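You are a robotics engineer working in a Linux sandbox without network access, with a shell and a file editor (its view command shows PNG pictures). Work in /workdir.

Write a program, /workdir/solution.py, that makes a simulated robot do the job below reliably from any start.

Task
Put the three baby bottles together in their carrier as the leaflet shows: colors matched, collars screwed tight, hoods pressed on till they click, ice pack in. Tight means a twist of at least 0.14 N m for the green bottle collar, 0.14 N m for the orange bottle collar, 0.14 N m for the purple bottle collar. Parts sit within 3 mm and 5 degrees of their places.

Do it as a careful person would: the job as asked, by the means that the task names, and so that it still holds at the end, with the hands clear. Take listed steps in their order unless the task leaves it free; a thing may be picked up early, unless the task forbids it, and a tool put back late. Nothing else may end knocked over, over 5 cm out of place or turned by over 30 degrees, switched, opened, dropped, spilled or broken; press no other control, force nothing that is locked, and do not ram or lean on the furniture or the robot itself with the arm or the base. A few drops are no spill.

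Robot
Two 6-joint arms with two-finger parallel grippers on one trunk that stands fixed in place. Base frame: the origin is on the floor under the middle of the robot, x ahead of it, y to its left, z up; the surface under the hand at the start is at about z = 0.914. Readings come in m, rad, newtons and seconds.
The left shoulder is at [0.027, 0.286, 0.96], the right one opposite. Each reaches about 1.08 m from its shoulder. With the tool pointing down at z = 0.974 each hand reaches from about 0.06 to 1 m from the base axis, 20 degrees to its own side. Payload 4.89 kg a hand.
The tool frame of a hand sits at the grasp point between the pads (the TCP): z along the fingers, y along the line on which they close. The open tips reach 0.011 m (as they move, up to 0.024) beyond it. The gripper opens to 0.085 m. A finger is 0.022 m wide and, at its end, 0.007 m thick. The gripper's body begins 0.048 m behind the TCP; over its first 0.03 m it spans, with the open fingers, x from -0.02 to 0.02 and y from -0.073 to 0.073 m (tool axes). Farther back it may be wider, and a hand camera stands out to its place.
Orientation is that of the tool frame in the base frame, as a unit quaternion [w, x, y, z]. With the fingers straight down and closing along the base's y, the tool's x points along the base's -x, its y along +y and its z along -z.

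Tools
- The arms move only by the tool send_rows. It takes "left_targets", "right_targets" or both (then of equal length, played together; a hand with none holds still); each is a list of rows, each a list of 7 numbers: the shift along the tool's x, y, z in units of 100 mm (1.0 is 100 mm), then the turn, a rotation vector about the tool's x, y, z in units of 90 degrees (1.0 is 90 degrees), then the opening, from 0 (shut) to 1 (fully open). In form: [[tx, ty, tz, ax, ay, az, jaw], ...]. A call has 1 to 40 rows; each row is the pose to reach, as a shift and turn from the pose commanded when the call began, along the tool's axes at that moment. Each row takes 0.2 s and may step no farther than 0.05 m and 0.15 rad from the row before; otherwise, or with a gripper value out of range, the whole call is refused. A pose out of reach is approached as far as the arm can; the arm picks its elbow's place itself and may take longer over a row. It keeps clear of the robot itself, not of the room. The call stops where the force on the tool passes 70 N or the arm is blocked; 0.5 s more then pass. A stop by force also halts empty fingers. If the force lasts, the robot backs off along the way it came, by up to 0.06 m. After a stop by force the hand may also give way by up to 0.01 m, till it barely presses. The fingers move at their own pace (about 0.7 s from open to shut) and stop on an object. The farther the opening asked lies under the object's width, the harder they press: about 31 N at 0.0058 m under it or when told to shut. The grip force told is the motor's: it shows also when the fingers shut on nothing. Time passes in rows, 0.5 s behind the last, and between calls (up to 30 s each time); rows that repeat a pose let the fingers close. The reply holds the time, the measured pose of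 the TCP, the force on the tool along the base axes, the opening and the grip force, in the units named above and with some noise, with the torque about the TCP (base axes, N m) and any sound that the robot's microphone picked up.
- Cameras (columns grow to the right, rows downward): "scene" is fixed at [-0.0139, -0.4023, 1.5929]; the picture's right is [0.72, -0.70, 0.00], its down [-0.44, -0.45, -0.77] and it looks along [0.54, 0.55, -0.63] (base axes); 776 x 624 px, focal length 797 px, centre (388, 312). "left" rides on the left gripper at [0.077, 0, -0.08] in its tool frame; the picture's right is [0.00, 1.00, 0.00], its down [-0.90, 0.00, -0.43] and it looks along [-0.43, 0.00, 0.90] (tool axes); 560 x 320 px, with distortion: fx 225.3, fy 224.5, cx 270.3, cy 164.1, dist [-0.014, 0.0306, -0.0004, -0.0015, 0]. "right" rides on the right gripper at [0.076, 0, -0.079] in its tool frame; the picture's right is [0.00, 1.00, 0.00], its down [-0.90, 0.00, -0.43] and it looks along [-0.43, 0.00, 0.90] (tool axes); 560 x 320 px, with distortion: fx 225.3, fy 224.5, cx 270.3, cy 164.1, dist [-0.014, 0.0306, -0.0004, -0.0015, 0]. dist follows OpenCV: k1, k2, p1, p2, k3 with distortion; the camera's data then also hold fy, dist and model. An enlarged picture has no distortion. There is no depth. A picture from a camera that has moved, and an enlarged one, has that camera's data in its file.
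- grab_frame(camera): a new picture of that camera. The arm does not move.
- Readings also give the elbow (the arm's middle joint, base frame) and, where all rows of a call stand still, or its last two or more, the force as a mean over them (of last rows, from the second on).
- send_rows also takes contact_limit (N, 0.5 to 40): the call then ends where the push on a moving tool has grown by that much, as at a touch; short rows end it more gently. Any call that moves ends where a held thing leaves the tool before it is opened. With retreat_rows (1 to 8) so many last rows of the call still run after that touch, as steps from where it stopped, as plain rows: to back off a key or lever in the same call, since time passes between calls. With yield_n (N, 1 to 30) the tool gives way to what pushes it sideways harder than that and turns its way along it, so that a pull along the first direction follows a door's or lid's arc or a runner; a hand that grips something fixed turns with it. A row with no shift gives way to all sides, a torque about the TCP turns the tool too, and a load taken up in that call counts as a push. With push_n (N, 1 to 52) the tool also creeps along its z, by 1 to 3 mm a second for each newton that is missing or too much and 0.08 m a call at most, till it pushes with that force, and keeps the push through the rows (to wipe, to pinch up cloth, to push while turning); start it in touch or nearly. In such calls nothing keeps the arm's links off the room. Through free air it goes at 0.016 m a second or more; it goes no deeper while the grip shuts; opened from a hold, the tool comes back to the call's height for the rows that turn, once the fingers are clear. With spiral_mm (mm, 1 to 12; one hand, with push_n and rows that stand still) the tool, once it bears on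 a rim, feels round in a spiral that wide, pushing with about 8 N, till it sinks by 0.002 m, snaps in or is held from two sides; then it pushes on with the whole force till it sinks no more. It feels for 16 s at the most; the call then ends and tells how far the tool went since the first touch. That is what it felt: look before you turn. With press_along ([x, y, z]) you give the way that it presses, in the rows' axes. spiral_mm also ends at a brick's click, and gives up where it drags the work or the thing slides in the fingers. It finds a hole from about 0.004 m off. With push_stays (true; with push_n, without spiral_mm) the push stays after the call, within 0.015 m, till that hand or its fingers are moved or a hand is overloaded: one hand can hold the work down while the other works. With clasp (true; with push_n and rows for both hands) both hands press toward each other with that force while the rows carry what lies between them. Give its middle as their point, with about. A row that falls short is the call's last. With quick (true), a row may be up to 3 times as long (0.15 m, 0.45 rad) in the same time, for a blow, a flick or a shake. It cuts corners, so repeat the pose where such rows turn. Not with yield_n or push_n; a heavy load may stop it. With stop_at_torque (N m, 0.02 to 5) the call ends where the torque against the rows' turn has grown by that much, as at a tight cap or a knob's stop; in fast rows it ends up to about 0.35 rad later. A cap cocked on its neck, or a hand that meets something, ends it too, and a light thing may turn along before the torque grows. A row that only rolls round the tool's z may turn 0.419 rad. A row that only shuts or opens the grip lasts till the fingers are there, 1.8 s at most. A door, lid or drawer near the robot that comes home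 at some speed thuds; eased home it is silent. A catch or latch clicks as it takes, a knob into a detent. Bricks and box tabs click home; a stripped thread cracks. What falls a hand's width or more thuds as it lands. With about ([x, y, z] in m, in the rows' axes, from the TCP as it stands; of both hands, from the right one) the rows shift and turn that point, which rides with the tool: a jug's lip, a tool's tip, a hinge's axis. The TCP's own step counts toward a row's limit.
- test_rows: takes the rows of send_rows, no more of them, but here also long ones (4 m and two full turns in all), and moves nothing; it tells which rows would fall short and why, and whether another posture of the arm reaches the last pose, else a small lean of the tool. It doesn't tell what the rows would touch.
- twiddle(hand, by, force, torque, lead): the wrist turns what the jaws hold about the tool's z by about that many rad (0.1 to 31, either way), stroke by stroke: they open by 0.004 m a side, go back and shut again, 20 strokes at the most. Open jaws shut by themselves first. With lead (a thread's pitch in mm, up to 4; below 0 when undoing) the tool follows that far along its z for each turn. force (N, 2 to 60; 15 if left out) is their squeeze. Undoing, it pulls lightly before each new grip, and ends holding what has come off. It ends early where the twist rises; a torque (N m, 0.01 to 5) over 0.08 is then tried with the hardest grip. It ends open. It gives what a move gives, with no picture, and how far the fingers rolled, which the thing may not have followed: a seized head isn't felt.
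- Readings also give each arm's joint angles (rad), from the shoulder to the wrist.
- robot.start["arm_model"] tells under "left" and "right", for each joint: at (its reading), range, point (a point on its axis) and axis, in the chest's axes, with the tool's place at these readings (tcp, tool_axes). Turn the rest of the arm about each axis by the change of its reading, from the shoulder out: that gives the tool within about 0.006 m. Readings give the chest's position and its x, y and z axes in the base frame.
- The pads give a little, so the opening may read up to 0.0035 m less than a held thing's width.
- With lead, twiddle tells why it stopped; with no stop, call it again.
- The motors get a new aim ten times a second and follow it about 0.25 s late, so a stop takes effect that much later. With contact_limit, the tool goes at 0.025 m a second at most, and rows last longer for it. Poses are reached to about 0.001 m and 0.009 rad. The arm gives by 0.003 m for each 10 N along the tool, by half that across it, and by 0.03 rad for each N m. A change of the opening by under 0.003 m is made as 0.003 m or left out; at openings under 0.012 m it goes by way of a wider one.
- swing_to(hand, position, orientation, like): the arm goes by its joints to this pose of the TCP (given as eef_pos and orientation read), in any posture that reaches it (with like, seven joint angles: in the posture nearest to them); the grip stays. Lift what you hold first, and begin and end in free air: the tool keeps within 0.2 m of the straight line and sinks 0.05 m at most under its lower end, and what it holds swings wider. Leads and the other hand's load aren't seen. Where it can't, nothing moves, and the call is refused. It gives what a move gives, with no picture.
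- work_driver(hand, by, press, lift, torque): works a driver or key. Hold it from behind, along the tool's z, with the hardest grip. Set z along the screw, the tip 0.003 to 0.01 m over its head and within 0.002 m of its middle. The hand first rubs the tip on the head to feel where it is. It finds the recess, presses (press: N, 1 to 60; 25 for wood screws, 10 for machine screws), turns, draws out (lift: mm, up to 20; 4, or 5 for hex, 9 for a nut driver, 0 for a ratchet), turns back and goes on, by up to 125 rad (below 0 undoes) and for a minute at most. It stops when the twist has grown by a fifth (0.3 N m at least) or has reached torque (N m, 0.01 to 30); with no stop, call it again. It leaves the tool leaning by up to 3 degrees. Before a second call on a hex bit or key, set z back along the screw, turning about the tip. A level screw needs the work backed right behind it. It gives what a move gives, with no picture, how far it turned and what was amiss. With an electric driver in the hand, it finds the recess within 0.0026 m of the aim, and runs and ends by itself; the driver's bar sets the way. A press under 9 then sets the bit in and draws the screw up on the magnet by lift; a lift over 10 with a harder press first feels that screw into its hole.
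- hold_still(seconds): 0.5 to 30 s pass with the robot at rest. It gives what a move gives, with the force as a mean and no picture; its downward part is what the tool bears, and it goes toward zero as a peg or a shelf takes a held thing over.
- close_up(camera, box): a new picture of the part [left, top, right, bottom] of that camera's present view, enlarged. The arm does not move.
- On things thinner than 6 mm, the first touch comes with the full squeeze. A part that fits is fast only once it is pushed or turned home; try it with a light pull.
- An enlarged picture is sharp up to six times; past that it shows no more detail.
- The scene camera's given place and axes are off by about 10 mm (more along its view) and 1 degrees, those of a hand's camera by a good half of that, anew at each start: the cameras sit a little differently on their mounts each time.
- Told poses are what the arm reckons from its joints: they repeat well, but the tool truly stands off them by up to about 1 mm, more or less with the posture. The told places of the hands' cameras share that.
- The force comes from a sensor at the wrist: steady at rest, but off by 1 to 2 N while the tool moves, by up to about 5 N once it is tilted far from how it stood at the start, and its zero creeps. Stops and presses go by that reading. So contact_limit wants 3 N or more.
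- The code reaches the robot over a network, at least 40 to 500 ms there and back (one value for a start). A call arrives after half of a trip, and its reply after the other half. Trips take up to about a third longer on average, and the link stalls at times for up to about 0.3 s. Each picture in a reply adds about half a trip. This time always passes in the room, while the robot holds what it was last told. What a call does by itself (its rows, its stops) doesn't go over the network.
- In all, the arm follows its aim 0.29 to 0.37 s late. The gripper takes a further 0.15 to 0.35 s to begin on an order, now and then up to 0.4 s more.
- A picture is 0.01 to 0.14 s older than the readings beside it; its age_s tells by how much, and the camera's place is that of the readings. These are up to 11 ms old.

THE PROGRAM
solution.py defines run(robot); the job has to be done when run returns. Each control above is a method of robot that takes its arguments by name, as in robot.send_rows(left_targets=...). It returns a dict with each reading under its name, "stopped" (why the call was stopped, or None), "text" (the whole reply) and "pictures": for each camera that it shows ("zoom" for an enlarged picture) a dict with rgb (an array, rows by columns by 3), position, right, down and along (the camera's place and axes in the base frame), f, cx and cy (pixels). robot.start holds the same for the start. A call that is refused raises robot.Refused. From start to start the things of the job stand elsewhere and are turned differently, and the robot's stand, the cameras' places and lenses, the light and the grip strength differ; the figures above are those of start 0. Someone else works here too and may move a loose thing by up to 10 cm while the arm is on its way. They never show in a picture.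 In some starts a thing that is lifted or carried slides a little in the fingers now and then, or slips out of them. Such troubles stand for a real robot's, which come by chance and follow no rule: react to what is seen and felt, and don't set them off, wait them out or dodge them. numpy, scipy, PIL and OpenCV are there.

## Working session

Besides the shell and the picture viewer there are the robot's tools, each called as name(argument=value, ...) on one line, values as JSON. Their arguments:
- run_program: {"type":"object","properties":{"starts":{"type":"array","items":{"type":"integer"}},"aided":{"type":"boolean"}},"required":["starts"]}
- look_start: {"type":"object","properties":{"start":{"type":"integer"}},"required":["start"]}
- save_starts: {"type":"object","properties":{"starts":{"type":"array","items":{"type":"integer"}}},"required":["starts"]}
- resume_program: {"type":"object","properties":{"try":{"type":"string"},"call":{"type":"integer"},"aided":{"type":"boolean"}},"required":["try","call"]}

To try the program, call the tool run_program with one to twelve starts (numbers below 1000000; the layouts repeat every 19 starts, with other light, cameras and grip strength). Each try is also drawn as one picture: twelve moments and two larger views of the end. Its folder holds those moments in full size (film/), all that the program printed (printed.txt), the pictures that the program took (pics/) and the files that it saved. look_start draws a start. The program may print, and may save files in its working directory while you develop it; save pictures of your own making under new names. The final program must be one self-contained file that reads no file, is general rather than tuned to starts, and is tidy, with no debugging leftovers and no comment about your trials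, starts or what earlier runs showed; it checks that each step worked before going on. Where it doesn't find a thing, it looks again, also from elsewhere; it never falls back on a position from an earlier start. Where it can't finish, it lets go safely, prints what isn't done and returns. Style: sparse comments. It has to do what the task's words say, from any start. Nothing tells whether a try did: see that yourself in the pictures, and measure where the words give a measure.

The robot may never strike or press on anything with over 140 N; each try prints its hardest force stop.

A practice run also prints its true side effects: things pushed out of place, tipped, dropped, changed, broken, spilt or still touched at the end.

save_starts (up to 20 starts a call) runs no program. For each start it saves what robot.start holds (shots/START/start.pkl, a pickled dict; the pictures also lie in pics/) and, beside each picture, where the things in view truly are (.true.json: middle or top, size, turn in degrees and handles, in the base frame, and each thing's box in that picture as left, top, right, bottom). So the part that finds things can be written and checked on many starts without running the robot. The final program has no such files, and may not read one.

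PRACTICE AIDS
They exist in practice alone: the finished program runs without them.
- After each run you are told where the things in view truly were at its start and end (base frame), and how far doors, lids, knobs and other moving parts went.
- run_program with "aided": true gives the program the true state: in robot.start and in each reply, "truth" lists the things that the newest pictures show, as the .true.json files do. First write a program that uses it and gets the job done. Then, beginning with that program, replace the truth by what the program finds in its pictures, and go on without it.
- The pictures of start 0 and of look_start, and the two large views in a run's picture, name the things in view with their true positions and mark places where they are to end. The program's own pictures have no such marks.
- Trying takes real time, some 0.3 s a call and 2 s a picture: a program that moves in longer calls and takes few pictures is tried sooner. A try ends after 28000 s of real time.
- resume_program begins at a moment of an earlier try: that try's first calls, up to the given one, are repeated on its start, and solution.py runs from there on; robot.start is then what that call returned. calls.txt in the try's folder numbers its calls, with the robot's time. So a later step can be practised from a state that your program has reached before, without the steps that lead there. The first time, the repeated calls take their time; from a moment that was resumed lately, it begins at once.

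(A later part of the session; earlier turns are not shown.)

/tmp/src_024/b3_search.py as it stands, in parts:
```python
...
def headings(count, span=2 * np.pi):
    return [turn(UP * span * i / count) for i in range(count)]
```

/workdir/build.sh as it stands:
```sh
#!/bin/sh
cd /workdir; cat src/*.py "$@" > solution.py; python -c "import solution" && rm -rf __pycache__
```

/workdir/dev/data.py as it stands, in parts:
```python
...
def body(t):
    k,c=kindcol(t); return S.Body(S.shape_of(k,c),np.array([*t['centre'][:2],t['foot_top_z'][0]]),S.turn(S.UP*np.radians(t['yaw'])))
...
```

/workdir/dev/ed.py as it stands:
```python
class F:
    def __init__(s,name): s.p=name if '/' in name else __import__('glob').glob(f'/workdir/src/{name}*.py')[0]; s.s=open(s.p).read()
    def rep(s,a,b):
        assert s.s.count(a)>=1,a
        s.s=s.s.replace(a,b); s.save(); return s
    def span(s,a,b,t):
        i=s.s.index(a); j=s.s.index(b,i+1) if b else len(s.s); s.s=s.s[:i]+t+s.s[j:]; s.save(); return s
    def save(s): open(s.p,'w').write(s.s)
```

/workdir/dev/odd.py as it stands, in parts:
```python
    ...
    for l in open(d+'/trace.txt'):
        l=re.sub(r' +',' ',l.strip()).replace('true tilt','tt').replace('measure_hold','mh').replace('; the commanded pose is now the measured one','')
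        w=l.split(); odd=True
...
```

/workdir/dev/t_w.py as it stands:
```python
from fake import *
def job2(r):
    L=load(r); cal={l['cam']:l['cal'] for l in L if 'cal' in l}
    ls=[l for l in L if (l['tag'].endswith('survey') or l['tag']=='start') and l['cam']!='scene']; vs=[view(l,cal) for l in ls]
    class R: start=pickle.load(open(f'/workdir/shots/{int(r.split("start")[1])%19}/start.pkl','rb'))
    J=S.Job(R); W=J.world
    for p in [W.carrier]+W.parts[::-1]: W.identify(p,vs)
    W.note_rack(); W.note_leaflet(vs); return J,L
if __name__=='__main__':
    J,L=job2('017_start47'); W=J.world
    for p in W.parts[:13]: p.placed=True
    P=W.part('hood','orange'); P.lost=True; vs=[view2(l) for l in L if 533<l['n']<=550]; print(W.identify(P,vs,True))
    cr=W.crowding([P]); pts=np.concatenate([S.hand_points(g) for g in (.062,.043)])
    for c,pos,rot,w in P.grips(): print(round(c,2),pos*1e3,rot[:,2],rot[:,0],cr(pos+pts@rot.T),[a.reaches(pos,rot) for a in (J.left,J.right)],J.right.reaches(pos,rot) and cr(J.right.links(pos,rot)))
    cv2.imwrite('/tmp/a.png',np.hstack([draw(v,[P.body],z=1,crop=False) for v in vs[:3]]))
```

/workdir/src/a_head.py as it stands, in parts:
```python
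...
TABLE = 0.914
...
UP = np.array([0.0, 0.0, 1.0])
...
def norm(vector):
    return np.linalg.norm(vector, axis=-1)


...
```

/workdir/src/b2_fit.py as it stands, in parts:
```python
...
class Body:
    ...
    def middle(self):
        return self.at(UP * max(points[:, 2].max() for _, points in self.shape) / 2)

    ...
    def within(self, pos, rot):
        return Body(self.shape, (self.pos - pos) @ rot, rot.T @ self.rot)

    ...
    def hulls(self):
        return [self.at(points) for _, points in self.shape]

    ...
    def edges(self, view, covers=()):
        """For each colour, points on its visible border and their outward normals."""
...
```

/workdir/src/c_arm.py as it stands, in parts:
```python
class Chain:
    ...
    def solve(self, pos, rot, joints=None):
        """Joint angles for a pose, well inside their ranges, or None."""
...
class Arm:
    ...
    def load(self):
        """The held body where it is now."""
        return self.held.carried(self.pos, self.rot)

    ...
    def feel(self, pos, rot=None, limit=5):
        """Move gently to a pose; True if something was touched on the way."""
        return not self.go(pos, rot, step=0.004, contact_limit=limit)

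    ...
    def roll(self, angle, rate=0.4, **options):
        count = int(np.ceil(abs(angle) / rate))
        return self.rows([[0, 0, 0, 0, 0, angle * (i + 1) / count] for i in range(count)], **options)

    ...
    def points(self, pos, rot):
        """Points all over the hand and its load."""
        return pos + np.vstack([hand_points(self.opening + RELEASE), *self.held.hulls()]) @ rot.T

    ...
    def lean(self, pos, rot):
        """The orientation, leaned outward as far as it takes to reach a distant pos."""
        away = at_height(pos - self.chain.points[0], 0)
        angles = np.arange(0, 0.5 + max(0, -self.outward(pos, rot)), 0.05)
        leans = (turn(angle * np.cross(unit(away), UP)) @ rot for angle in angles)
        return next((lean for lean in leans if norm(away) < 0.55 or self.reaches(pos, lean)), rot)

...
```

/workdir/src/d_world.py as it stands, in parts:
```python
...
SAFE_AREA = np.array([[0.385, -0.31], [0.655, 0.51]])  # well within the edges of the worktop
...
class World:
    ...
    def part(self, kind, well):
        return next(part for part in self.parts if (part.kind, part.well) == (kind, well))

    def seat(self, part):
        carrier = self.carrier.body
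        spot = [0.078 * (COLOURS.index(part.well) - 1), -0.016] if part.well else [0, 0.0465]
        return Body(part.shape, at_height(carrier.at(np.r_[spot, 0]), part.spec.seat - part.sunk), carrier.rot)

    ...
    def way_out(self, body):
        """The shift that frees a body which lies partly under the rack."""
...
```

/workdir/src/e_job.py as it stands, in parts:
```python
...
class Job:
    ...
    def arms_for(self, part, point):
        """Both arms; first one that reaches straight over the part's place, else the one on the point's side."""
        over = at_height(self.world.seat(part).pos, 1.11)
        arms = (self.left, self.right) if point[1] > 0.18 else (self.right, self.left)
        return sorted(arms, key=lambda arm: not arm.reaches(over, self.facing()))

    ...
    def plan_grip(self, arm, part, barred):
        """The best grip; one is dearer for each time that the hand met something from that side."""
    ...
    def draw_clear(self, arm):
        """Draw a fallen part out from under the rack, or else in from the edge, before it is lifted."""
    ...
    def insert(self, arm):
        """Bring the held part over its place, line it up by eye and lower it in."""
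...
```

```bash
cd /workdir && grep -B3 "left the tool" runs/0{17,18,19,20,21,22,23,24,25}*/trace.txt | grep -E "take|left the tool" | sed 's/runs.//; s/.trace.txt//; s/; the commanded pose is now the measured one//; s/: the held thing left the tool//' | awk '{$1=$1};1' | cut -c1-130
```

```text
017_start38- 497.9 #315 take orange collar right gap 0.0449 29.2 yaw 0.00 lean 0
017_start38: 500.1 #316 ! send_rows rows<go<move stopped in row 8 (right hand) ['heard: thud']
017_start47- 883.8 #532 take orange hood right gap 0.0422 20.4 yaw 0.01 lean 0
017_start47: 886.0 #533 ! send_rows rows<go<move stopped in row 8 (right hand) ['heard: thud']
020_start66- 855.7 #493 take green hood left gap 0.042 20.1 yaw 0.00 lean 1
020_start66: 861.3 #497 ! send_rows rows<go<move stopped in row 6 (left hand) ['heard: thud']
021_start71- 593.1 #373 take purple collar right gap 0.0444 31.3 yaw -0.52 lean 0
021_start71: 594.7 #374 ! send_rows rows<go<move stopped in row 6 (right hand) []
021_start74- 92.1 #64 take orange bottle left gap 0.0504 24.1 yaw 0.00 lean 0
021_start74: 93.7 #65 ! send_rows rows<go<move stopped in row 5 (left hand) []
021_start74- 503.6 #357 take green collar right gap 0.044 29.1 yaw 0.00 lean 0
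021_start74: 505.3 #358 ! send_rows rows<go<move stopped in row 6 (right hand) []
021_start74-1148.2 #727 take ice pack left gap 0.02 30.9 yaw 1.44 lean 0
021_start74:1149.8 #728 ! send_rows rows<go<move stopped in row 5 (left hand) []
021_start74-1186.7 #751 take ice pack left gap 0.0748 30.5 yaw -1.24 lean 32
021_start74:1188.3 #752 ! send_rows rows<go<move stopped in row 6 (left hand) []
021_start80- 66.6 #42 take green bottle left gap 0.0511 23.8 yaw 0.00 lean 0
021_start80: 68.2 #43 ! send_rows rows<go<move stopped in row 5 (left hand) []
021_start80- 171.1 #117 take purple bottle left gap 0.0504 23.7 yaw 0.01 lean 0
021_start80: 172.9 #118 ! send_rows rows<go<move stopped in row 6 (left hand) ['heard: thud']
022_start74- 97.0 #70 take orange bottle left gap 0.0504 23.3 yaw -0.00 lean 0
022_start74: 101.8 #78 ! send_rows rows<go<move stopped in row 4 (left hand) ['heard: thud']
022_start74- 144.4 #111 take orange bottle left gap 0.0513 29.7 yaw 2.32 lean 10
022_start74: 145.9 #112 ! send_rows rows<go<move stopped in row 5 (left hand) []
022_start82- 409.4 #256 take purple nipple right gap 0.0244 41.9 yaw 0.27 lean 0
022_start82: 411.9 #257 ! send_rows rows<go<move stopped in row 8 (right hand) ['heard: thud']
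023_start12-1081.8 #604 take purple hood right gap 0.042 19.2 yaw 0.00 lean 0
023_start12:1083.5 #605 ! send_rows rows<go<move stopped in row 5 (right hand) []
023_start12-1189.8 #663 take purple hood right gap 0.0416 19.3 yaw -0.00 lean 0
023_start12:1192.2 #664 ! send_rows rows<go<move stopped in row 8 (right hand) ['heard: thud']
023_start38-1069.3 #581 take orange hood right gap 0.042 20.0 yaw -0.00 lean 0
023_start38:1075.6 #586 ! send_rows rows<go<move stopped in row 8 (right hand) ['heard: thud']
023_start47- 156.5 #95 take purple bottle left gap 0.0517 27.8 yaw -0.01 lean 0
023_start47: 158.4 #96 ! send_rows rows<go<move stopped in row 6 (left hand) []
023_start47- 243.4 #146 take purple bottle left gap 0.0509 21.0 yaw -0.01 lean 0
023_start47: 245.2 #147 ! send_rows rows<go<move stopped in row 5 (left hand) []
023_start5- 627.4 #402 take purple collar right gap 0.0445 24.8 yaw 0.52 lean 0
023_start5: 632.3 #407 ! send_rows rows<go<move stopped in row 5 (right hand) ['heard: thud']
023_start74- 522.4 #341 take orange collar right gap 0.0449 29.9 yaw -0.00 lean 0
023_start74: 524.5 #342 ! send_rows rows<go<move stopped in row 8 (right hand) ['heard: thud']
023_start80-1003.7 #573 take orange hood right gap 0.0425 22.2 yaw -0.00 lean 0
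023_start80:1009.0 #578 ! send_rows rows<go<move stopped in row 6 (right hand) ['heard: thud']
023_start82- 184.6 #101 take purple bottle left gap 0.0517 41.1 yaw 0.00 lean 0
023_start82: 187.1 #102 ! send_rows rows<go<move stopped in row 6 (left hand) ['heard: thud']
023_start82- 238.6 #127 take purple bottle left gap 0.0512 41.5 yaw 0.63 lean 45
023_start82: 241.2 #128 ! send_rows rows<go<move stopped in row 8 (left hand) ['heard: thud']
023_start89- 393.0 #209 take green nipple left gap 0.0249 14.5 yaw 0.26 lean 0
023_start89: 395.8 #210 ! send_rows rows<go<move stopped in row 8 (left hand) ['heard: thud']
024_start12-1021.6 #552 take green hood left gap 0.042 19.9 yaw -0.01 lean 0
024_start12:1024.3 #553 ! send_rows rows<go<move stopped in row 8 (left hand) ['heard: thud']
024_start47-1004.2 #560 take green hood left gap 0.0426 19.6 yaw -0.00 lean 0
024_start47:1006.2 #561 ! send_rows rows<go<move stopped in row 7 (left hand) []
024_start47-1329.5 #743 take ice pack left gap 0.0201 27.8 yaw -1.55 lean 0
024_start47:1331.0 #744 ! send_rows rows<go<move stopped in row 4 (left hand) []
024_start5- 106.8 #70 take orange bottle left gap 0.052 31.2 yaw -0.00 lean 0
024_start5: 108.7 #71 ! send_rows rows<go<move stopped in row 6 (left hand) ['heard: thud']
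024_start5- 790.2 #506 take purple collar right gap 0.0445 25.1 yaw 0.52 lean 0
024_start5: 791.9 #507 ! send_rows rows<go<move stopped in row 6 (right hand) []
024_start74- 907.2 #551 take green hood right gap 0.042 19.7 yaw -0.00 lean 0
024_start74: 909.0 #552 ! send_rows rows<go<move stopped in row 6 (right hand) []
024_start74-1071.8 #650 take orange hood right gap 0.0425 19.6 yaw -0.00 lean 0
024_start74:1073.9 #651 ! send_rows rows<go<move stopped in row 8 (right hand) ['heard: thud']
024_start74-1162.8 #710 take purple hood right gap 0.0425 19.5 yaw -0.00 lean 0
024_start74:1164.8 #711 ! send_rows rows<go<move stopped in row 7 (right hand) ['heard: thud']
024_start82- 127.2 #68 take orange bottle left gap 0.0508 37.3 yaw -0.00 lean 0
024_start82: 129.7 #69 ! send_rows rows<go<move stopped in row 6 (left hand) ['heard: thud']
024_start90-1079.7 #563 take orange hood right gap 0.0425 13.9 yaw -0.00 lean 0
024_start90:1082.1 #564 ! send_rows rows<go<move stopped in row 8 (right hand) ['heard: thud']
024_start93-1189.9 #643 take ice pack left gap 0.02 17.9 yaw 1.44 lean 0
024_start93:1192.3 #644 ! send_rows rows<go<move stopped in row 8 (left hand) ['heard: thud']
024_start93-1246.9 #673 take ice pack left gap 0.0752 18.0 yaw 1.17 lean 31
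024_start93:1248.8 #674 ! send_rows rows<go<move stopped in row 6 (left hand) ['heard: thud']
025_start101- 445.3 #298 take green collar left gap 0.0444 19.7 yaw -0.00 lean 0
025_start101: 447.8 #300 ! send_rows rows<go<move stopped in row 8 (left hand) ['heard: thud']
025_start12- 448.2 #292 take green collar left gap 0.044 24.1 yaw 0.00 lean 0
025_start12: 450.8 #294 ! send_rows rows<go<move stopped in row 8 (left hand) ['heard: thud']
025_start47- 525.6 #334 take green collar left gap 0.0441 21.1 yaw 0.00 lean 0
025_start47: 527.9 #336 ! send_rows rows<go<move stopped in row 7 (left hand) []
025_start82-1371.3 #741 take ice pack left gap 0.0199 42.2 yaw 1.51 lean 0
025_start82:1374.3 #743 ! send_rows rows<go<move stopped in row 8 (left hand) ['heard: thud']
025_start93- 167.7 #99 take green bottle left gap 0.0508 18.3 yaw -0.00 lean 0
025_start93: 170.0 #102 ! send_rows rows<go<move stopped in row 3 (left hand) []
```

```bash
cd /workdir && cp -r src /tmp/src_025 && python - <<'E'
import sys; sys.path.insert(0,'dev')
from ed import F
F('e_').span('    def draw_clear','    def carry_height','''    def draw_clear(self, arm):
        """Draw a part out from under the rack, or else in from the worktop's edges, before it is lifted."""
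        shift, start = self.world.way_out(arm.load), arm.pos + 0.006 * UP
        if arm.part.body.tilt < 1 or not shift.any():
            start = arm.pos + 0.012 * UP
            shift = self.world.way_in(arm.part, arm.load.middle, arm.points(start, arm.rot))
        if norm(shift) > 0.005:
            arm.feel(start)
            arm.feel(start + shift)

''').rep('''                if part.body.tilt > 1:
                    self.draw_clear(arm)
''','''                self.draw_clear(arm)
''')
F('d_').rep('''    def note_leaflet''','''    def way_in(self, part, middle, points):
        """The level shift that takes a part, with some points round it, farthest from the near and left edges."""
        crowding = self.crowding([part])

        def worth(shift):
            depth = np.array([middle[0] + shift[0] - SAFE_AREA[0, 0], SAFE_AREA[1, 1] - middle[1] - shift[1]])
            return np.minimum(depth, 0.06).sum() - 0.3 * norm(shift) - 0.04 * min(crowding(points + shift), 1)

        paths = (np.outer(np.arange(0.02, 0.15, 0.01), heading[0]) for heading in headings(16)[:5])
        free = [shift for path in paths for shift in takewhile(lambda shift: crowding(points + shift) < 1, path)]
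        return max([np.zeros(3)] + free, key=worth)

    def note_leaflet''')
E
cat > dev/t_c.py <<'E'
from t_w import *
def pose(J,arm,pos,rot,gap):
    J.rig.now=dict(J.rig.now); q=arm.chain.solve(pos,arm.lean(pos,rot))
    J.rig.now.update({arm.side+'_eef_pos':pos,arm.side+'_orientation':np.roll(S.Rotation.from_matrix(rot).as_quat(),1),arm.side+'_finger_gap':gap,arm.side+'_joint angles':np.insert(q,2,0)})
for r in sys.argv[1:]:
    J,L=job2(r); W=J.world; out=[]; tt=0
    for p in W.parts:
        arm,g=next(((a,g) for a in J.arms_for(p,p.body.pos) if (g:=J.plan_grip(a,p,[]))),(None,None))
        if g is None: out.append(f'{p}:NONE'); continue
        pos,rot,o,w=g; pose(J,arm,pos,rot,w); arm.opening=w-.006; arm.part=p; arm.held=p.body.within(pos,rot); p.lost=True; seat=W.seat(p)
        t0=time.time(); s=W.way_in(p,arm.load.middle,arm.points(pos+.012*S.UP,rot)); tt=max(tt,time.time()-t0); p.placed=True
        if s.any() or p.kind=='ice pack': out.append(f"{p.kind[0]} {(p.body.middle[:2]*1e3).round().astype(int)}+{(s[:2]*1e3).round().astype(int)}")
        arm.held=None
    print(r,round(tt,2),*out,sep=' | ')
E
cd dev && python t_c.py $(ls ../runs | grep ^025)
```

```text
025_start100 | 0.12 | b [391 393]+[50  0] | c [356  -7]+[90  0] | h [362 -95]+[90  0] | i [399 565]+[  50 -120]
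025_start101 | 0.14 | c [375 -47]+[20  0] | h [ 367 -130]+[80  0] | i [362 394]+[90  0]
025_start12 | 0.14 | b [429 312]+[ 14 -14] | n [405  -5]+[40  0] | c [339 -54]+[110   0] | i [404 544]+[ 31 -74]
025_start47 | 0.12 | b [372 251]+[80  0] | n [342 102]+[ 99 -99] | c [377 -18]+[70  0] | h [ 352 -133]+[100   0] | i [516 530]+[  0 -80]
025_start5 | 0.13 | b [392 394]+[50  0] | c [358  -7]+[90  0] | h [364 -95]+[80  0] | i [401 565]+[  50 -120]
025_start82 | 0.13 | c [376 -46]+[20  0] | h [ 368 -129]+[80  0] | i [362 393]+[80  0]
025_start90 | 0.13 | n [420   8]+[30  0] | n [343  75]+[100   0] | c [355  -7]+[90  0] | i [377 401]+[70  0]
025_start93 | 0.13 | b [427 358]+[20  0] | n [434 -10]+[18 -8] | h [375 -70]+[70  0] | i [367 496]+[ 64 -64]
025_start96 | 0.13 | b [372 392]+[ 74 -31] | c [365 -48]+[40  0] | h [ 392 -213]+[60  0] | i [469 500]+[  0 -50]
025_start97 | 0.14 | b [412 353]+[30  0] | n [337 124]+[ 99 -99] | h [359 -64]+[90  0] | i [416 557]+[   0 -110]
025_start98 | 0.14 | c [ 410 -116]+[40  0] | h [328 -78]+[120   0] | i [477 522]+[  0 -70]
025_start99 | 0.14 | b [393 305]+[ 15 -37] | c [348 -15]+[100   0] | h [ 347 -100]+[100   0] | i [374 549]+[ 31 -74]
```

```bash
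cd /workdir && python - <<'E'
import sys; sys.path.insert(0,'dev')
from ed import F
F('e_').rep('''        shift, start = self.world.way_out(arm.load), arm.pos + 0.006 * UP
        if arm.part.body.tilt < 1 or not shift.any():
''','''        if arm.part.body.lowest > TABLE + 0.003:
            return
        shift, start = self.world.way_out(arm.load), arm.pos + 0.006 * UP
        if norm(shift) < 0.005:
''')
F('b2').rep('''    @property
    def tilt(self):''','''    @property
    def lowest(self):
        return np.concatenate(self.hulls())[:, 2].min()

    @property
    def tilt(self):''')
F('b3').rep('(floor - np.concatenate(body.hulls())[:, 2].min()) * UP','(floor - body.lowest) * UP')
F('d_').rep('> np.concatenate(body.hulls())[:, 2].min() + 0.008','> body.lowest + 0.008')
E
./build.sh dev/wrap.py; awk 'length>120{print FILENAME": "FNR}' src/*.py; cd dev; python t_c.py 025_start47; sed -n '/#423/,/#470/p' ../runs/025_start47/trace.txt | cut -c1-170 | head -20
```

```text
025_start47 | 0.13 | b [372 251]+[80  0] | n [342 102]+[ 99 -99] | c [377 -18]+[70  0] | h [ 352 -133]+[100   0] | i [516 530]+[  0 -80]
 688.7 #423 measure_hold [-10.3   1.1  11. ] pitch 81.5 0.78 err [-0.  -4.3 -2.3] true tilt 4
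 692.1 #425 lower short 18.0 yaw 2.46 F [0.1 1.5 1.4]
 695.8 #427 set_down [ 396.3  249.3 1024.3] lean 82
 720.0 #442 identify green collar True [406.6 232.3 924.2] tilt 0 score 0.83 err [-1.4  0.3  0.2] true tilt 0
 730.5 #446 follow green collar shift 0.2 0.76 err [-1.3  0.5  0.2] true tilt 0
 738.9 #451 follow green collar shift 0.6 0.83 err [-1.9  0.6  0.2] true tilt 0
 741.6 #452 take green collar left gap 0.0437 20.9 yaw 0.00 lean 0
 745.3 #456 measure_hold [-0.7  0.1 12.6] pitch 0.0 0.80 err [ 0.2  0.  -0.9] true tilt 0
 747.5 #458 measure_hold [-0.3  0.6 12.6] pitch 0.0 0.83 err [-0.1  0.1 -0.7] true tilt 0
 749.2 #460 measure_hold [-0.6  0.1 12.6] pitch -0.0 0.81 err [-0.6 -0.9 -0.9] true tilt 0
 757.2 #464 lower short -0.2 yaw 0.01 F [ 0.2 -0.4  1.9]
 761.4 #468 confirm green collar err [-1.6 -0.  -0.8] true tilt 0
 786.5 #477 roll stroke 1.0441 0.03 j -2.49 
 810.5 #485 roll stroke 1.0431 0.02 j -2.49 
 829.2 #493 roll stroke 1.0449 0.0 j 0.00 stopped in row 19 (left hand): the torque grew by the amount
 834.3 #497 run_down green collar
 849.5 #503 follow orange collar shift 0.1 0.82 err [0.2 0.1 0.2] true tilt 0
 857.9 #508 follow orange collar shift 0.4 0.88 err [ 0.5 -0.1  0.2] true tilt 0
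 860.7 #509 take orange collar right gap 0.0437 21.2 yaw -0.00 lean 0
 864.3 #513 measure_hold [-0.1  0.3 12.4] pitch 0.0 0.88 err [ 1.2  0.1 -0. ] true tilt 0
```

run_program(starts=[82,93,74,101,102,103,104,105,106,107,108,109], aided=true)

```text
start 82: the program ran to its end; ended at 1444 s after 750 calls; force stops 0; side effects: none; picture: runs/026_start82/film.png
truly, at the start (base frame, m): bottle carrier middle [0.584, 0.177, 0.932], turned -76.0 degrees; green travel bottle middle [0.546, 0.423, 0.969], turned -75.0 degrees; vent tube middle [0.559, 0.516, 0.977], turned -89.0 degrees; bottle nipple middle [0.473, -0.036, 0.934], turned -84.0 degrees; orange travel bottle middle [0.647, 0.382, 0.969], turned -108.0 degrees; vent tube middle [0.614, 0.517, 0.977], turned -89.0 degrees; bottle nipple middle [0.532, -0.004, 0.934], turned -98.0 degrees; purple travel bottle middle [0.44, 0.356, 0.969], turned -114.0 degrees; vent tube middle [0.669, 0.518, 0.977], turned -89.0 degrees; bottle nipple middle [0.626, -0.006, 0.934], turned -86.0 degrees; ice pack middle [0.363, 0.394, 0.951], turned -93.0 degrees; green bottle collar middle [0.601, -0.074, 0.924], turned -69.0 degrees; green bottle hood middle [0.515, -0.157, 0.937], turned -95.0 degrees; orange bottle collar middle [0.376, -0.047, 0.924], turned -80.0 degrees; orange bottle hood middle [0.682, -0.116, 0.937], turned -125.0 degrees; purple bottle collar middle [0.444, -0.096, 0.924], turned -87.0 degrees
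truly, at the end (base frame, m): bottle carrier middle [0.584, 0.177, 0.932], turned -78.0 degrees; green travel bottle middle [0.552, 0.249, 0.975], turned -118.0 degrees; vent tube middle [0.583, 0.099, 0.994], turned -76.0 degrees; orange travel bottle middle [0.567, 0.173, 0.975], turned -66.0 degrees; vent tube middle [0.566, 0.173, 0.994], turned -93.0 degrees; purple travel bottle middle [0.583, 0.098, 0.975], turned -111.0 degrees; vent tube middle [0.552, 0.248, 0.994], turned -86.0 degrees; ice pack middle [0.629, 0.187, 0.957], turned -78.0 degrees; green bottle collar middle [0.552, 0.249, 1.03], turned -57.0 degrees; green bottle hood middle [0.552, 0.249, 1.058], turned -84.0 degrees; orange bottle collar middle [0.567, 0.173, 1.03], turned -123.0 degrees; orange bottle hood middle [0.567, 0.173, 1.058], turned -158.0 degrees; purple bottle collar middle [0.583, 0.098, 1.03], turned -77.0 degrees; purple bottle hood middle [0.583, 0.098, 1.058], turned -139.0 degrees; vent drying stand middle [0.614, 0.517, 0.963], turned -89.0 degrees
purple vent: stopped in row 5 (left hand): the held thing left the tool; the commanded pose is now the measured one
real 1865 cpu 33 sim 1444.2 calls 750

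start 93: the program ran to its end; ended at 1254 s after 680 calls; force stops 0; side effects: none; picture: runs/026_start93/film.png
truly, at the start (base frame, m): bottle carrier middle [0.472, 0.175, 0.932], turned -78.0 degrees; green travel bottle middle [0.52, 0.366, 0.969], turned -71.0 degrees; vent tube middle [0.5, 0.498, 0.977], turned -89.0 degrees; bottle nipple middle [0.434, -0.01, 0.934], turned -73.0 degrees; orange travel bottle middle [0.642, 0.311, 0.969], turned -74.0 degrees; vent tube middle [0.555, 0.499, 0.977], turned -89.0 degrees; bottle nipple middle [0.539, -0.023, 0.934], turned -103.0 degrees; purple travel bottle middle [0.428, 0.358, 0.969], turned -90.0 degrees; vent tube middle [0.61, 0.501, 0.977], turned -89.0 degrees; bottle nipple middle [0.613, -0.004, 0.934], turned -89.0 degrees; ice pack middle [0.369, 0.496, 0.951], turned -97.0 degrees; green bottle collar middle [0.603, -0.084, 0.924], turned -101.0 degrees; green bottle hood middle [0.519, -0.157, 0.937], turned -97.0 degrees; orange bottle collar middle [0.439, -0.113, 0.924], turned -85.0 degrees; orange bottle hood middle [0.728, -0.088, 0.937], turned -117.0 degrees; purple bottle collar middle [0.512, -0.092, 0.924], turned -84.0 degrees
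truly, at the end (base frame, m): bottle carrier middle [0.472, 0.175, 0.932], turned -78.0 degrees; green travel bottle middle [0.439, 0.247, 0.975], turned -122.0 degrees; vent tube middle [0.472, 0.095, 0.994], turned -96.0 degrees; orange travel bottle middle [0.455, 0.172, 0.975], turned -30.0 degrees; vent tube middle [0.439, 0.247, 0.994], turned -85.0 degrees; purple travel bottle middle [0.472, 0.094, 0.975], turned -96.0 degrees; vent tube middle [0.455, 0.172, 0.994], turned -89.0 degrees; ice pack middle [0.516, 0.185, 0.957], turned -78.0 degrees; green bottle collar middle [0.439, 0.247, 1.03], turned -96.0 degrees; green bottle hood middle [0.439, 0.247, 1.058], turned -86.0 degrees; orange bottle collar middle [0.455, 0.172, 1.03], turned -84.0 degrees; orange bottle hood middle [0.455, 0.172, 1.058], turned -102.0 degrees; purple bottle collar middle [0.472, 0.094, 1.03], turned -22.0 degrees; purple bottle hood middle [0.472, 0.094, 1.058], turned -80.0 degrees; vent drying stand middle [0.555, 0.499, 0.963], turned -89.0 degrees
real 1672 cpu 29 sim 1253.8 calls 680

start 74: the program ran to its end; ended at 1190 s after 728 calls; force stops 0; side effects: none; picture: runs/026_start74/film.png
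truly, at the start (base frame, m): bottle carrier middle [0.472, 0.175, 0.932], turned -78.0 degrees; green travel bottle middle [0.52, 0.366, 0.969], turned -71.0 degrees; vent tube middle [0.5, 0.498, 0.977], turned -89.0 degrees; bottle nipple middle [0.434, -0.01, 0.934], turned -73.0 degrees; orange travel bottle middle [0.642, 0.311, 0.969], turned -74.0 degrees; vent tube middle [0.555, 0.499, 0.977], turned -89.0 degrees; bottle nipple middle [0.539, -0.023, 0.934], turned -103.0 degrees; purple travel bottle middle [0.428, 0.358, 0.969], turned -90.0 degrees; vent tube middle [0.61, 0.501, 0.977], turned -89.0 degrees; bottle nipple middle [0.613, -0.004, 0.934], turned -89.0 degrees; ice pack middle [0.369, 0.496, 0.951], turned -97.0 degrees; green bottle collar middle [0.603, -0.084, 0.924], turned -101.0 degrees; green bottle hood middle [0.519, -0.157, 0.937], turned -97.0 degrees; orange bottle collar middle [0.439, -0.113, 0.924], turned -85.0 degrees; orange bottle hood middle [0.728, -0.088, 0.937], turned -117.0 degrees; purple bottle collar middle [0.512, -0.092, 0.924], turned -84.0 degrees
truly, at the end (base frame, m): bottle carrier middle [0.473, 0.175, 0.932], turned -78.0 degrees; green travel bottle middle [0.44, 0.248, 0.975], turned -119.0 degrees; vent tube middle [0.473, 0.094, 0.994], turned -79.0 degrees; orange travel bottle middle [0.456, 0.172, 0.975], turned -125.0 degrees; vent tube middle [0.456, 0.171, 0.994], turned -90.0 degrees; purple travel bottle middle [0.473, 0.094, 0.975], turned -88.0 degrees; vent tube middle [0.44, 0.247, 0.994], turned -92.0 degrees; ice pack middle [0.516, 0.186, 0.957], turned -78.0 degrees; green bottle collar middle [0.44, 0.248, 1.03], turned -94.0 degrees; green bottle hood middle [0.44, 0.248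, 1.058], turned -85.0 degrees; orange bottle collar middle [0.456, 0.172, 1.03], turned -83.0 degrees; orange bottle hood middle [0.456, 0.172, 1.058], turned -136.0 degrees; purple bottle collar middle [0.473, 0.094, 1.03], turned -12.0 degrees; purple bottle hood middle [0.473, 0.094, 1.058], turned -124.0 degrees; vent drying stand middle [0.555, 0.499, 0.963], turned -89.0 degrees
orange nipple: stopped in row 7 (right hand): the held thing left the tool; the commanded pose is now the measured one
real 1560 cpu 35 sim 1190.0 calls 728

start 101: the program ran to its end; ended at 1237 s after 726 calls; force stops 0; side effects: none; picture: runs/026_start101/film.png
truly, at the start (base frame, m): bottle carrier middle [0.584, 0.177, 0.932], turned -76.0 degrees; green travel bottle middle [0.546, 0.423, 0.969], turned -75.0 degrees; vent tube middle [0.559, 0.516, 0.977], turned -89.0 degrees; bottle nipple middle [0.473, -0.036, 0.934], turned -84.0 degrees; orange travel bottle middle [0.647, 0.382, 0.969], turned -108.0 degrees; vent tube middle [0.614, 0.517, 0.977], turned -89.0 degrees; bottle nipple middle [0.532, -0.004, 0.934], turned -98.0 degrees; purple travel bottle middle [0.44, 0.356, 0.969], turned -114.0 degrees; vent tube middle [0.669, 0.518, 0.977], turned -89.0 degrees; bottle nipple middle [0.626, -0.006, 0.934], turned -86.0 degrees; ice pack middle [0.363, 0.394, 0.951], turned -93.0 degrees; green bottle collar middle [0.601, -0.074, 0.924], turned -69.0 degrees; green bottle hood middle [0.515, -0.157, 0.937], turned -95.0 degrees; orange bottle collar middle [0.376, -0.047, 0.924], turned -80.0 degrees; orange bottle hood middle [0.682, -0.116, 0.937], turned -125.0 degrees; purple bottle collar middle [0.444, -0.096, 0.924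], turned -87.0 degrees
truly, at the end (base frame, m): bottle carrier middle [0.581, 0.177, 0.932], turned -75.0 degrees; green travel bottle middle [0.544, 0.247, 0.975], turned -121.0 degrees; vent tube middle [0.585, 0.097, 0.994], turned -79.0 degrees; orange travel bottle middle [0.565, 0.174, 0.975], turned -153.0 degrees; vent tube middle [0.564, 0.174, 0.994], turned -90.0 degrees; purple travel bottle middle [0.586, 0.098, 0.975], turned -114.0 degrees; vent tube middle [0.544, 0.247, 0.994], turned -77.0 degrees; ice pack middle [0.624, 0.19, 0.957], turned -75.0 degrees; green bottle collar middle [0.544, 0.247, 1.03], turned -57.0 degrees; green bottle hood middle [0.544, 0.247, 1.058], turned -80.0 degrees; orange bottle collar middle [0.565, 0.174, 1.03], turned -100.0 degrees; orange bottle hood middle [0.565, 0.174, 1.058], turned -155.0 degrees; purple bottle collar middle [0.586, 0.098, 1.03], turned -74.0 degrees; purple bottle hood middle [0.586, 0.098, 1.058], turned -146.0 degrees; vent drying stand middle [0.614, 0.517, 0.963], turned -89.0 degrees
green bottle: stopped in row 3 (left hand): the held thing left the tool; the commanded pose is now the measured one
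real 1587 cpu 35 sim 1236.4 calls 726

start 102: the program ran to its end; ended at 1382 s after 825 calls; force stops 0; side effects: tb ice on the floor; picture: runs/026_start102/film.png
truly, at the start (base frame, m): bottle carrier middle [0.57, 0.163, 0.932], turned -96.0 degrees; green travel bottle middle [0.533, 0.363, 0.969], turned -95.0 degrees; vent tube middle [0.524, 0.494, 0.977], turned -58.0 degrees; bottle nipple middle [0.412, 0.003, 0.934], turned -108.0 degrees; orange travel bottle middle [0.627, 0.381, 0.969], turned -83.0 degrees; vent tube middle [0.571, 0.523, 0.977], turned -58.0 degrees; bottle nipple middle [0.529, -0.008, 0.934], turned -105.0 degrees; purple travel bottle middle [0.418, 0.284, 0.969], turned -66.0 degrees; vent tube middle [0.617, 0.552, 0.977], turned -58.0 degrees; bottle nipple middle [0.546, -0.071, 0.934], turned -100.0 degrees; ice pack middle [0.377, 0.529, 0.951], turned -69.0 degrees; green bottle collar middle [0.605, -0.102, 0.924], turned -89.0 degrees; green bottle hood middle [0.535, -0.161, 0.937], turned -69.0 degrees; orange bottle collar middle [0.339, -0.051, 0.924], turned -80.0 degrees; orange bottle hood middle [0.645, -0.195, 0.937], turned -95.0 degrees; purple bottle collar middle [0.455, -0.083, 0.924], turned -106.0 degrees
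truly, at the end (base frame, m): bottle carrier middle [0.57, 0.163, 0.932], turned -96.0 degrees; green travel bottle middle [0.562, 0.242, 0.975], turned -151.0 degrees; vent tube middle [0.545, 0.087, 0.994], turned -79.0 degrees; orange travel bottle middle [0.553, 0.165, 0.975], turned -140.0 degrees; vent tube middle [0.553, 0.165, 0.994], turned -69.0 degrees; purple travel bottle middle [0.545, 0.086, 0.975], turned -90.0 degrees; vent tube middle [0.561, 0.242, 0.994], turned -65.0 degrees; ice pack middle [0.105, 0.78, 0.01], turned 0.0 degrees; green bottle collar middle [0.562, 0.242, 1.03], turned -88.0 degrees; green bottle hood middle [0.562, 0.242, 1.058], turned -79.0 degrees; orange bottle collar middle [0.553, 0.165, 1.03], turned -57.0 degrees; orange bottle hood middle [0.553, 0.165, 1.058], turned -101.0 degrees; purple bottle collar middle [0.545, 0.086, 1.03], turned -118.0 degrees; purple bottle hood middle [0.545, 0.086, 1.058], turned -101.0 degrees; vent drying stand middle [0.571, 0.523, 0.963], turned -58.0 degrees
ice pack: stopped in row 8 (left hand): the held thing left the tool; the commanded pose is now the measured one
Not done: ice pack (the ice pack was not found)
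real 1742 cpu 32 sim 1382.0 calls 825

start 103: the program ran to its end; ended at 1164 s after 661 calls; force stops 0; side effects: none; picture: runs/026_start103/film.png
truly, at the start (base frame, m): bottle carrier middle [0.501, 0.156, 0.932], turned -77.0 degrees; green travel bottle middle [0.556, 0.395, 0.969], turned -108.0 degrees; vent tube middle [0.494, 0.54, 0.977], turned -85.0 degrees; bottle nipple middle [0.346, 0.058, 0.934], turned -71.0 degrees; orange travel bottle middle [0.639, 0.325, 0.969], turned -80.0 degrees; vent tube middle [0.548, 0.544, 0.977], turned -85.0 degrees; bottle nipple middle [0.529, -0.019, 0.934], turned -104.0 degrees; purple travel bottle middle [0.391, 0.393, 0.969], turned -68.0 degrees; vent tube middle [0.603, 0.549, 0.977], turned -85.0 degrees; bottle nipple middle [0.597, -0.02, 0.934], turned -100.0 degrees; ice pack middle [0.413, 0.518, 0.951], turned -75.0 degrees; green bottle collar middle [0.638, -0.091, 0.924], turned -60.0 degrees; green bottle hood middle [0.543, -0.198, 0.937], turned -110.0 degrees; orange bottle collar middle [0.449, -0.124, 0.924], turned -116.0 degrees; orange bottle hood middle [0.628, -0.195, 0.937], turned -70.0 degrees; purple bottle collar middle [0.529, -0.118, 0.924], turned -76.0 degrees
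truly, at the end (base frame, m): bottle carrier middle [0.501, 0.156, 0.932], turned -77.0 degrees; green travel bottle middle [0.466, 0.227, 0.975], turned -153.0 degrees; vent tube middle [0.503, 0.075, 0.994], turned -86.0 degrees; orange travel bottle middle [0.485, 0.151, 0.975], turned -121.0 degrees; vent tube middle [0.485, 0.15, 0.994], turned -81.0 degrees; purple travel bottle middle [0.504, 0.075, 0.975], turned -70.0 degrees; ice pack middle [0.545, 0.166, 0.957], turned -77.0 degrees; green bottle collar middle [0.466, 0.227, 1.03], turned -51.0 degrees; green bottle hood middle [0.466, 0.227, 1.058], turned -96.0 degrees; orange bottle collar middle [0.485, 0.151, 1.03], turned -101.0 degrees; orange bottle hood middle [0.485, 0.151, 1.058], turned -57.0 degrees; purple bottle collar middle [0.504, 0.075, 1.03], turned -38.0 degrees; purple bottle hood middle [0.504, 0.075, 1.058], turned -103.0 degrees; vent drying stand middle [0.548, 0.544, 0.963], turned -85.0 degrees
real 1539 cpu 31 sim 1163.7 calls 661

start 104: the program ran to its end; ended at 1457 s after 796 calls; force stops 0; side effects: none; picture: runs/026_start104/film.png
truly, at the start (base frame, m): bottle carrier middle [0.536, 0.18, 0.932], turned -111.0 degrees; green travel bottle middle [0.516, 0.411, 0.969], turned -89.0 degrees; vent tube middle [0.623, 0.545, 0.977], turned -121.0 degrees; bottle nipple middle [0.342, 0.101, 0.934], turned -105.0 degrees; orange travel bottle middle [0.586, 0.378, 0.969], turned -95.0 degrees; vent tube middle [0.67, 0.517, 0.977], turned -121.0 degrees; bottle nipple middle [0.448, -0.043, 0.934], turned -102.0 degrees; purple travel bottle middle [0.372, 0.252, 0.969], turned -54.0 degrees; vent tube middle [0.718, 0.488, 0.977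], turned -121.0 degrees; bottle nipple middle [0.578, -0.013, 0.934], turned -75.0 degrees; ice pack middle [0.517, 0.531, 0.951], turned -89.0 degrees; green bottle collar middle [0.629, -0.084, 0.924], turned -102.0 degrees; green bottle hood middle [0.528, -0.161, 0.937], turned -91.0 degrees; orange bottle collar middle [0.377, -0.018, 0.924], turned -107.0 degrees; orange bottle hood middle [0.638, -0.2, 0.937], turned -96.0 degrees; purple bottle collar middle [0.511, -0.09, 0.924], turned -75.0 degrees
truly, at the end (base frame, m): bottle carrier middle [0.53, 0.182, 0.932], turned -113.0 degrees; green travel bottle middle [0.545, 0.259, 0.975], turned -169.0 degrees; vent tube middle [0.515, 0.187, 0.994], turned -158.0 degrees; orange travel bottle middle [0.515, 0.187, 0.975], turned -87.0 degrees; vent tube middle [0.544, 0.259, 0.994], turned -150.0 degrees; purple travel bottle middle [0.484, 0.116, 0.975], turned 11.0 degrees; vent tube middle [0.484, 0.117, 0.994], turned -160.0 degrees; ice pack middle [0.57, 0.164, 0.957], turned -113.0 degrees; green bottle collar middle [0.545, 0.259, 1.03], turned -127.0 degrees; green bottle hood middle [0.545, 0.259, 1.058], turned -114.0 degrees; orange bottle collar middle [0.515, 0.187, 1.03], turned -135.0 degrees; orange bottle hood middle [0.515, 0.187, 1.058], turned -74.0 degrees; purple bottle collar middle [0.484, 0.116, 1.03], turned -55.0 degrees
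purple bottle: the purple bottle did not stay in its place
real 1921 cpu 39 sim 1457.0 calls 796

start 105: the program ran to its end; ended at 1564 s after 807 calls; force stops 0; side effects: none; picture: runs/026_start105/film.png
truly, at the start (base frame, m): bottle carrier middle [0.509, 0.168, 0.932], turned -107.0 degrees; green travel bottle middle [0.526, 0.378, 0.969], turned -86.0 degrees; vent tube middle [0.575, 0.499, 0.977], turned -81.0 degrees; bottle nipple middle [0.455, -0.004, 0.934], turned -98.0 degrees; orange travel bottle middle [0.647, 0.396, 0.969], turned -55.0 degrees; vent tube middle [0.63, 0.507, 0.977], turned -81.0 degrees; bottle nipple middle [0.549, -0.002, 0.934], turned -97.0 degrees; purple travel bottle middle [0.375, 0.387, 0.969], turned -81.0 degrees; vent tube middle [0.684, 0.515, 0.977], turned -81.0 degrees; bottle nipple middle [0.637, -0.019, 0.934], turned -80.0 degrees; ice pack middle [0.465, 0.537, 0.951], turned -79.0 degrees; green bottle collar middle [0.617, -0.092, 0.924], turned -69.0 degrees; green bottle hood middle [0.535, -0.193, 0.937], turned -104.0 degrees; orange bottle collar middle [0.382, -0.011, 0.924], turned -93.0 degrees; orange bottle hood middle [0.714, -0.177, 0.937], turned -96.0 degrees; purple bottle collar middle [0.483, -0.08, 0.924], turned -62.0 degrees
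truly, at the end (base frame, m): bottle carrier middle [0.51, 0.167, 0.932], turned -107.0 degrees; green travel bottle middle [0.517, 0.246, 0.975], turned -70.0 degrees; vent tube middle [0.47, 0.098, 0.994], turned -123.0 degrees; orange travel bottle middle [0.494, 0.171, 0.975], turned -26.0 degrees; vent tube middle [0.494, 0.17, 0.994], turned -114.0 degrees; purple travel bottle middle [0.471, 0.098, 0.975], turned -111.0 degrees; vent tube middle [0.517, 0.246, 0.994], turned -110.0 degrees; ice pack middle [0.553, 0.155, 0.957], turned -107.0 degrees; green bottle collar middle [0.517, 0.246, 1.03], turned -89.0 degrees; green bottle hood middle [0.517, 0.246, 1.058], turned -122.0 degrees; orange bottle collar middle [0.494, 0.171, 1.03], turned -71.0 degrees; orange bottle hood middle [0.494, 0.171, 1.058], turned -114.0 degrees; purple bottle collar middle [0.471, 0.098, 1.03], turned -100.0 degrees; purple bottle hood middle [0.471, 0.098, 1.058], turned -122.0 degrees; vent drying stand middle [0.63, 0.507, 0.963], turned -81.0 degrees
purple collar: stopped in row 5 (right hand): the held thing left the tool; the commanded pose is now the measured one
purple hood: the purple hood did not go into its place
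real 2122 cpu 37 sim 1564.1 calls 807

start 106: the program ran to its end; ended at 1216 s after 720 calls; force stops 0; side effects: none; picture: runs/026_start106/film.png
truly, at the start (base frame, m): bottle carrier middle [0.488, 0.202, 0.932], turned -94.0 degrees; green travel bottle middle [0.647, 0.297, 0.969], turned -109.0 degrees; vent tube middle [0.49, 0.495, 0.977], turned -78.0 degrees; bottle nipple middle [0.397, 0.006, 0.934], turned -98.0 degrees; orange travel bottle middle [0.624, 0.374, 0.969], turned -89.0 degrees; vent tube middle [0.543, 0.506, 0.977], turned -78.0 degrees; bottle nipple middle [0.534, 0.001, 0.934], turned -126.0 degrees; purple travel bottle middle [0.4, 0.422, 0.969], turned -100.0 degrees; vent tube middle [0.597, 0.517, 0.977], turned -78.0 degrees; bottle nipple middle [0.636, 0.002, 0.934], turned -111.0 degrees; ice pack middle [0.405, 0.56, 0.951], turned -83.0 degrees; green bottle collar middle [0.636, -0.113, 0.924], turned -69.0 degrees; green bottle hood middle [0.545, -0.224, 0.937], turned -93.0 degrees; orange bottle collar middle [0.435, -0.092, 0.924], turned -97.0 degrees; orange bottle hood middle [0.649, -0.205, 0.937], turned -126.0 degrees; purple bottle collar middle [0.531, -0.119, 0.924], turned -77.0 degrees
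truly, at the end (base frame, m): bottle carrier middle [0.488, 0.202, 0.932], turned -94.0 degrees; green travel bottle middle [0.478, 0.281, 0.975], turned -82.0 degrees; vent tube middle [0.467, 0.124, 0.994], turned -103.0 degrees; orange travel bottle middle [0.472, 0.202, 0.975], turned -119.0 degrees; vent tube middle [0.473, 0.203, 0.994], turned -93.0 degrees; purple travel bottle middle [0.466, 0.124, 0.975], turned -130.0 degrees; vent tube middle [0.477, 0.281, 0.994], turned -81.0 degrees; ice pack middle [0.532, 0.198, 0.957], turned -94.0 degrees; green bottle collar middle [0.478, 0.281, 1.03], turned -81.0 degrees; green bottle hood middle [0.478, 0.281, 1.058], turned -98.0 degrees; orange bottle collar middle [0.472, 0.202, 1.03], turned -105.0 degrees; orange bottle hood middle [0.472, 0.202, 1.058], turned -130.0 degrees; purple bottle collar middle [0.466, 0.124, 1.03], turned -95.0 degrees; purple bottle hood middle [0.466, 0.124, 1.058], turned -115.0 degrees; vent drying stand middle [0.543, 0.506, 0.963], turned -78.0 degrees
green bottle: stopped in row 5 (left hand): the held thing left the tool; the commanded pose is now the measured one
real 1624 cpu 32 sim 1215.5 calls 720

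start 107: the program ran to its end; ended at 1158 s after 682 calls; force stops 0; side effects: none; picture: runs/026_start107/film.png
truly, at the start (base frame, m): bottle carrier middle [0.567, 0.202, 0.932], turned -80.0 degrees; green travel bottle middle [0.537, 0.398, 0.969], turned -90.0 degrees; vent tube middle [0.509, 0.486, 0.977], turned -92.0 degrees; bottle nipple middle [0.406, -0.005, 0.934], turned -54.0 degrees; orange travel bottle middle [0.698, 0.385, 0.969], turned -102.0 degrees; vent tube middle [0.564, 0.484, 0.977], turned -92.0 degrees; bottle nipple middle [0.542, -0.001, 0.934], turned -88.0 degrees; purple travel bottle middle [0.43, 0.313, 0.969], turned -105.0 degrees; vent tube middle [0.619, 0.482, 0.977], turned -92.0 degrees; bottle nipple middle [0.597, 0.008, 0.934], turned -85.0 degrees; ice pack middle [0.405, 0.544, 0.951], turned -78.0 degrees; green bottle collar middle [0.627, -0.118, 0.924], turned -102.0 degrees; green bottle hood middle [0.538, -0.179, 0.937], turned -113.0 degrees; orange bottle collar middle [0.34, -0.054, 0.924], turned -100.0 degrees; orange bottle hood middle [0.65, -0.206, 0.937], turned -83.0 degrees; purple bottle collar middle [0.556, -0.081, 0.924], turned -87.0 degrees
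truly, at the end (base frame, m): bottle carrier middle [0.568, 0.202, 0.932], turned -80.0 degrees; green travel bottle middle [0.538, 0.276, 0.975], turned -71.0 degrees; vent tube middle [0.563, 0.121, 0.994], turned -90.0 degrees; orange travel bottle middle [0.55, 0.198, 0.975], turned -152.0 degrees; vent tube middle [0.55, 0.197, 0.994], turned -97.0 degrees; purple travel bottle middle [0.563, 0.122, 0.975], turned -106.0 degrees; vent tube middle [0.538, 0.276, 0.994], turned -90.0 degrees; ice pack middle [0.612, 0.21, 0.957], turned -80.0 degrees; green bottle collar middle [0.538, 0.276, 1.03], turned -89.0 degrees; green bottle hood middle [0.538, 0.276, 1.058], turned -102.0 degrees; orange bottle collar middle [0.55, 0.198, 1.03], turned -95.0 degrees; orange bottle hood middle [0.55, 0.198, 1.058], turned -118.0 degrees; purple bottle collar middle [0.563, 0.122, 1.03], turned -80.0 degrees; purple bottle hood middle [0.563, 0.122, 1.058], turned -145.0 degrees; vent drying stand middle [0.564, 0.485, 0.963], turned -92.0 degrees
real 1587 cpu 30 sim 1157.8 calls 682

start 108: the program ran to its end; ended at 1856 s after 1089 calls; force stops 0; side effects: none; picture: runs/026_start108/film.png
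truly, at the start (base frame, m): bottle carrier middle [0.56, 0.172, 0.932], turned -105.0 degrees; green travel bottle middle [0.418, 0.312, 0.969], turned -90.0 degrees; vent tube middle [0.504, 0.491, 0.977], turned -84.0 degrees; bottle nipple middle [0.428, -0.022, 0.934], turned -78.0 degrees; orange travel bottle middle [0.601, 0.384, 0.969], turned -79.0 degrees; vent tube middle [0.558, 0.496, 0.977], turned -84.0 degrees; bottle nipple middle [0.543, -0.059, 0.934], turned -99.0 degrees; purple travel bottle middle [0.477, 0.39, 0.969], turned -114.0 degrees; vent tube middle [0.613, 0.502, 0.977], turned -84.0 degrees; bottle nipple middle [0.568, -0.002, 0.934], turned -81.0 degrees; ice pack middle [0.365, 0.517, 0.951], turned -98.0 degrees; green bottle collar middle [0.697, -0.015, 0.924], turned -118.0 degrees; green bottle hood middle [0.521, -0.209, 0.937], turned -111.0 degrees; orange bottle collar middle [0.34, 0.025, 0.924], turned -101.0 degrees; orange bottle hood middle [0.714, -0.171, 0.937], turned -69.0 degrees; purple bottle collar middle [0.476, -0.09, 0.924], turned -125.0 degrees
truly, at the end (base frame, m): bottle carrier middle [0.58, 0.178, 0.932], turned -102.0 degrees; green travel bottle middle [0.579, 0.257, 0.975], turned -59.0 degrees; vent tube middle [0.436, 0.147, 0.948], turned -100.0 degrees; orange travel bottle middle [0.562, 0.181, 0.975], turned -57.0 degrees; vent tube middle [0.578, 0.256, 0.994], turned -95.0 degrees; bottle nipple middle [0.562, 0.181, 1.052], turned -140.0 degrees; purple travel bottle middle [0.454, 0.147, 0.956], turned -86.0 degrees; vent tube middle [0.561, 0.181, 0.994], turned -108.0 degrees; bottle nipple middle [0.381, 0.147, 0.927], turned -111.0 degrees; ice pack middle [0.624, 0.168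, 0.957], turned -102.0 degrees; green bottle collar middle [0.579, 0.257, 1.03], turned -151.0 degrees; green bottle hood middle [0.579, 0.257, 1.058], turned -123.0 degrees; orange bottle collar middle [0.562, 0.181, 1.03], turned -106.0 degrees; orange bottle hood middle [0.714, -0.171, 0.937], turned -69.0 degrees; purple bottle collar middle [0.402, 0.147, 0.937], turned -88.0 degrees; purple bottle hood middle [0.451, -0.184, 0.937], turned -84.0 degrees
purple collar: stopped in row 6 (right hand): the held thing left the tool; the commanded pose is now the measured one
green collar: the hand did not get round its bottle
orange collar: the hand did not get round its bottle
orange collar: the hand did not get round its bottle
orange collar: the hand did not get round its bottle
orange collar: the hand did not get round its bottle
orange collar: the hand did not get round its bottle
orange collar: the hand did not get round its bottle
Not done: orange collar (it did not come tight)
Not done: purple collar (it could not be put in its place)
Not done: orange hood (not reached)
Not done: purple hood (not reached)
real 2337 cpu 57 sim 1856.2 calls 1089

start 109: the program ran to its end; ended at 1241 s after 679 calls; force stops 0; side effects: none; picture: runs/026_start109/film.png
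truly, at the start (base frame, m): bottle carrier middle [0.537, 0.2, 0.932], turned -74.0 degrees; green travel bottle middle [0.535, 0.398, 0.969], turned -76.0 degrees; vent tube middle [0.594, 0.512, 0.977], turned -75.0 degrees; bottle nipple middle [0.342, 0.076, 0.934], turned -117.0 degrees; orange travel bottle middle [0.678, 0.393, 0.969], turned -65.0 degrees; vent tube middle [0.647, 0.526, 0.977], turned -75.0 degrees; bottle nipple middle [0.419, 0.008, 0.934], turned -84.0 degrees; purple travel bottle middle [0.447, 0.407, 0.969], turned -118.0 degrees; vent tube middle [0.7, 0.54, 0.977], turned -75.0 degrees; bottle nipple middle [0.619, -0.027, 0.934], turned -96.0 degrees; ice pack middle [0.377, 0.401, 0.951], turned -88.0 degrees; green bottle collar middle [0.644, -0.101, 0.924], turned -68.0 degrees; green bottle hood middle [0.511, -0.161, 0.937], turned -86.0 degrees; orange bottle collar middle [0.354, -0.006, 0.924], turned -113.0 degrees; orange bottle hood middle [0.668, -0.187, 0.937], turned -114.0 degrees; purple bottle collar middle [0.486, -0.078, 0.924], turned -81.0 degrees
truly, at the end (base frame, m): bottle carrier middle [0.537, 0.2, 0.932], turned -74.0 degrees; green travel bottle middle [0.5, 0.27, 0.975], turned -127.0 degrees; vent tube middle [0.543, 0.12, 0.994], turned -71.0 degrees; orange travel bottle middle [0.521, 0.194, 0.975], turned -105.0 degrees; vent tube middle [0.521, 0.195, 0.994], turned -70.0 degrees; purple travel bottle middle [0.543, 0.12, 0.975], turned -113.0 degrees; vent tube middle [0.5, 0.271, 0.994], turned -81.0 degrees; ice pack middle [0.58, 0.214, 0.957], turned -74.0 degrees; green bottle collar middle [0.5, 0.27, 1.03], turned -52.0 degrees; green bottle hood middle [0.5, 0.27, 1.058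], turned -71.0 degrees; orange bottle collar middle [0.521, 0.194, 1.03], turned -102.0 degrees; orange bottle hood middle [0.521, 0.194, 1.058], turned -143.0 degrees; purple bottle collar middle [0.543, 0.12, 1.03], turned -52.0 degrees; purple bottle hood middle [0.543, 0.12, 1.058], turned -70.0 degrees
real 1658 cpu 31 sim 1240.5 calls 679
```

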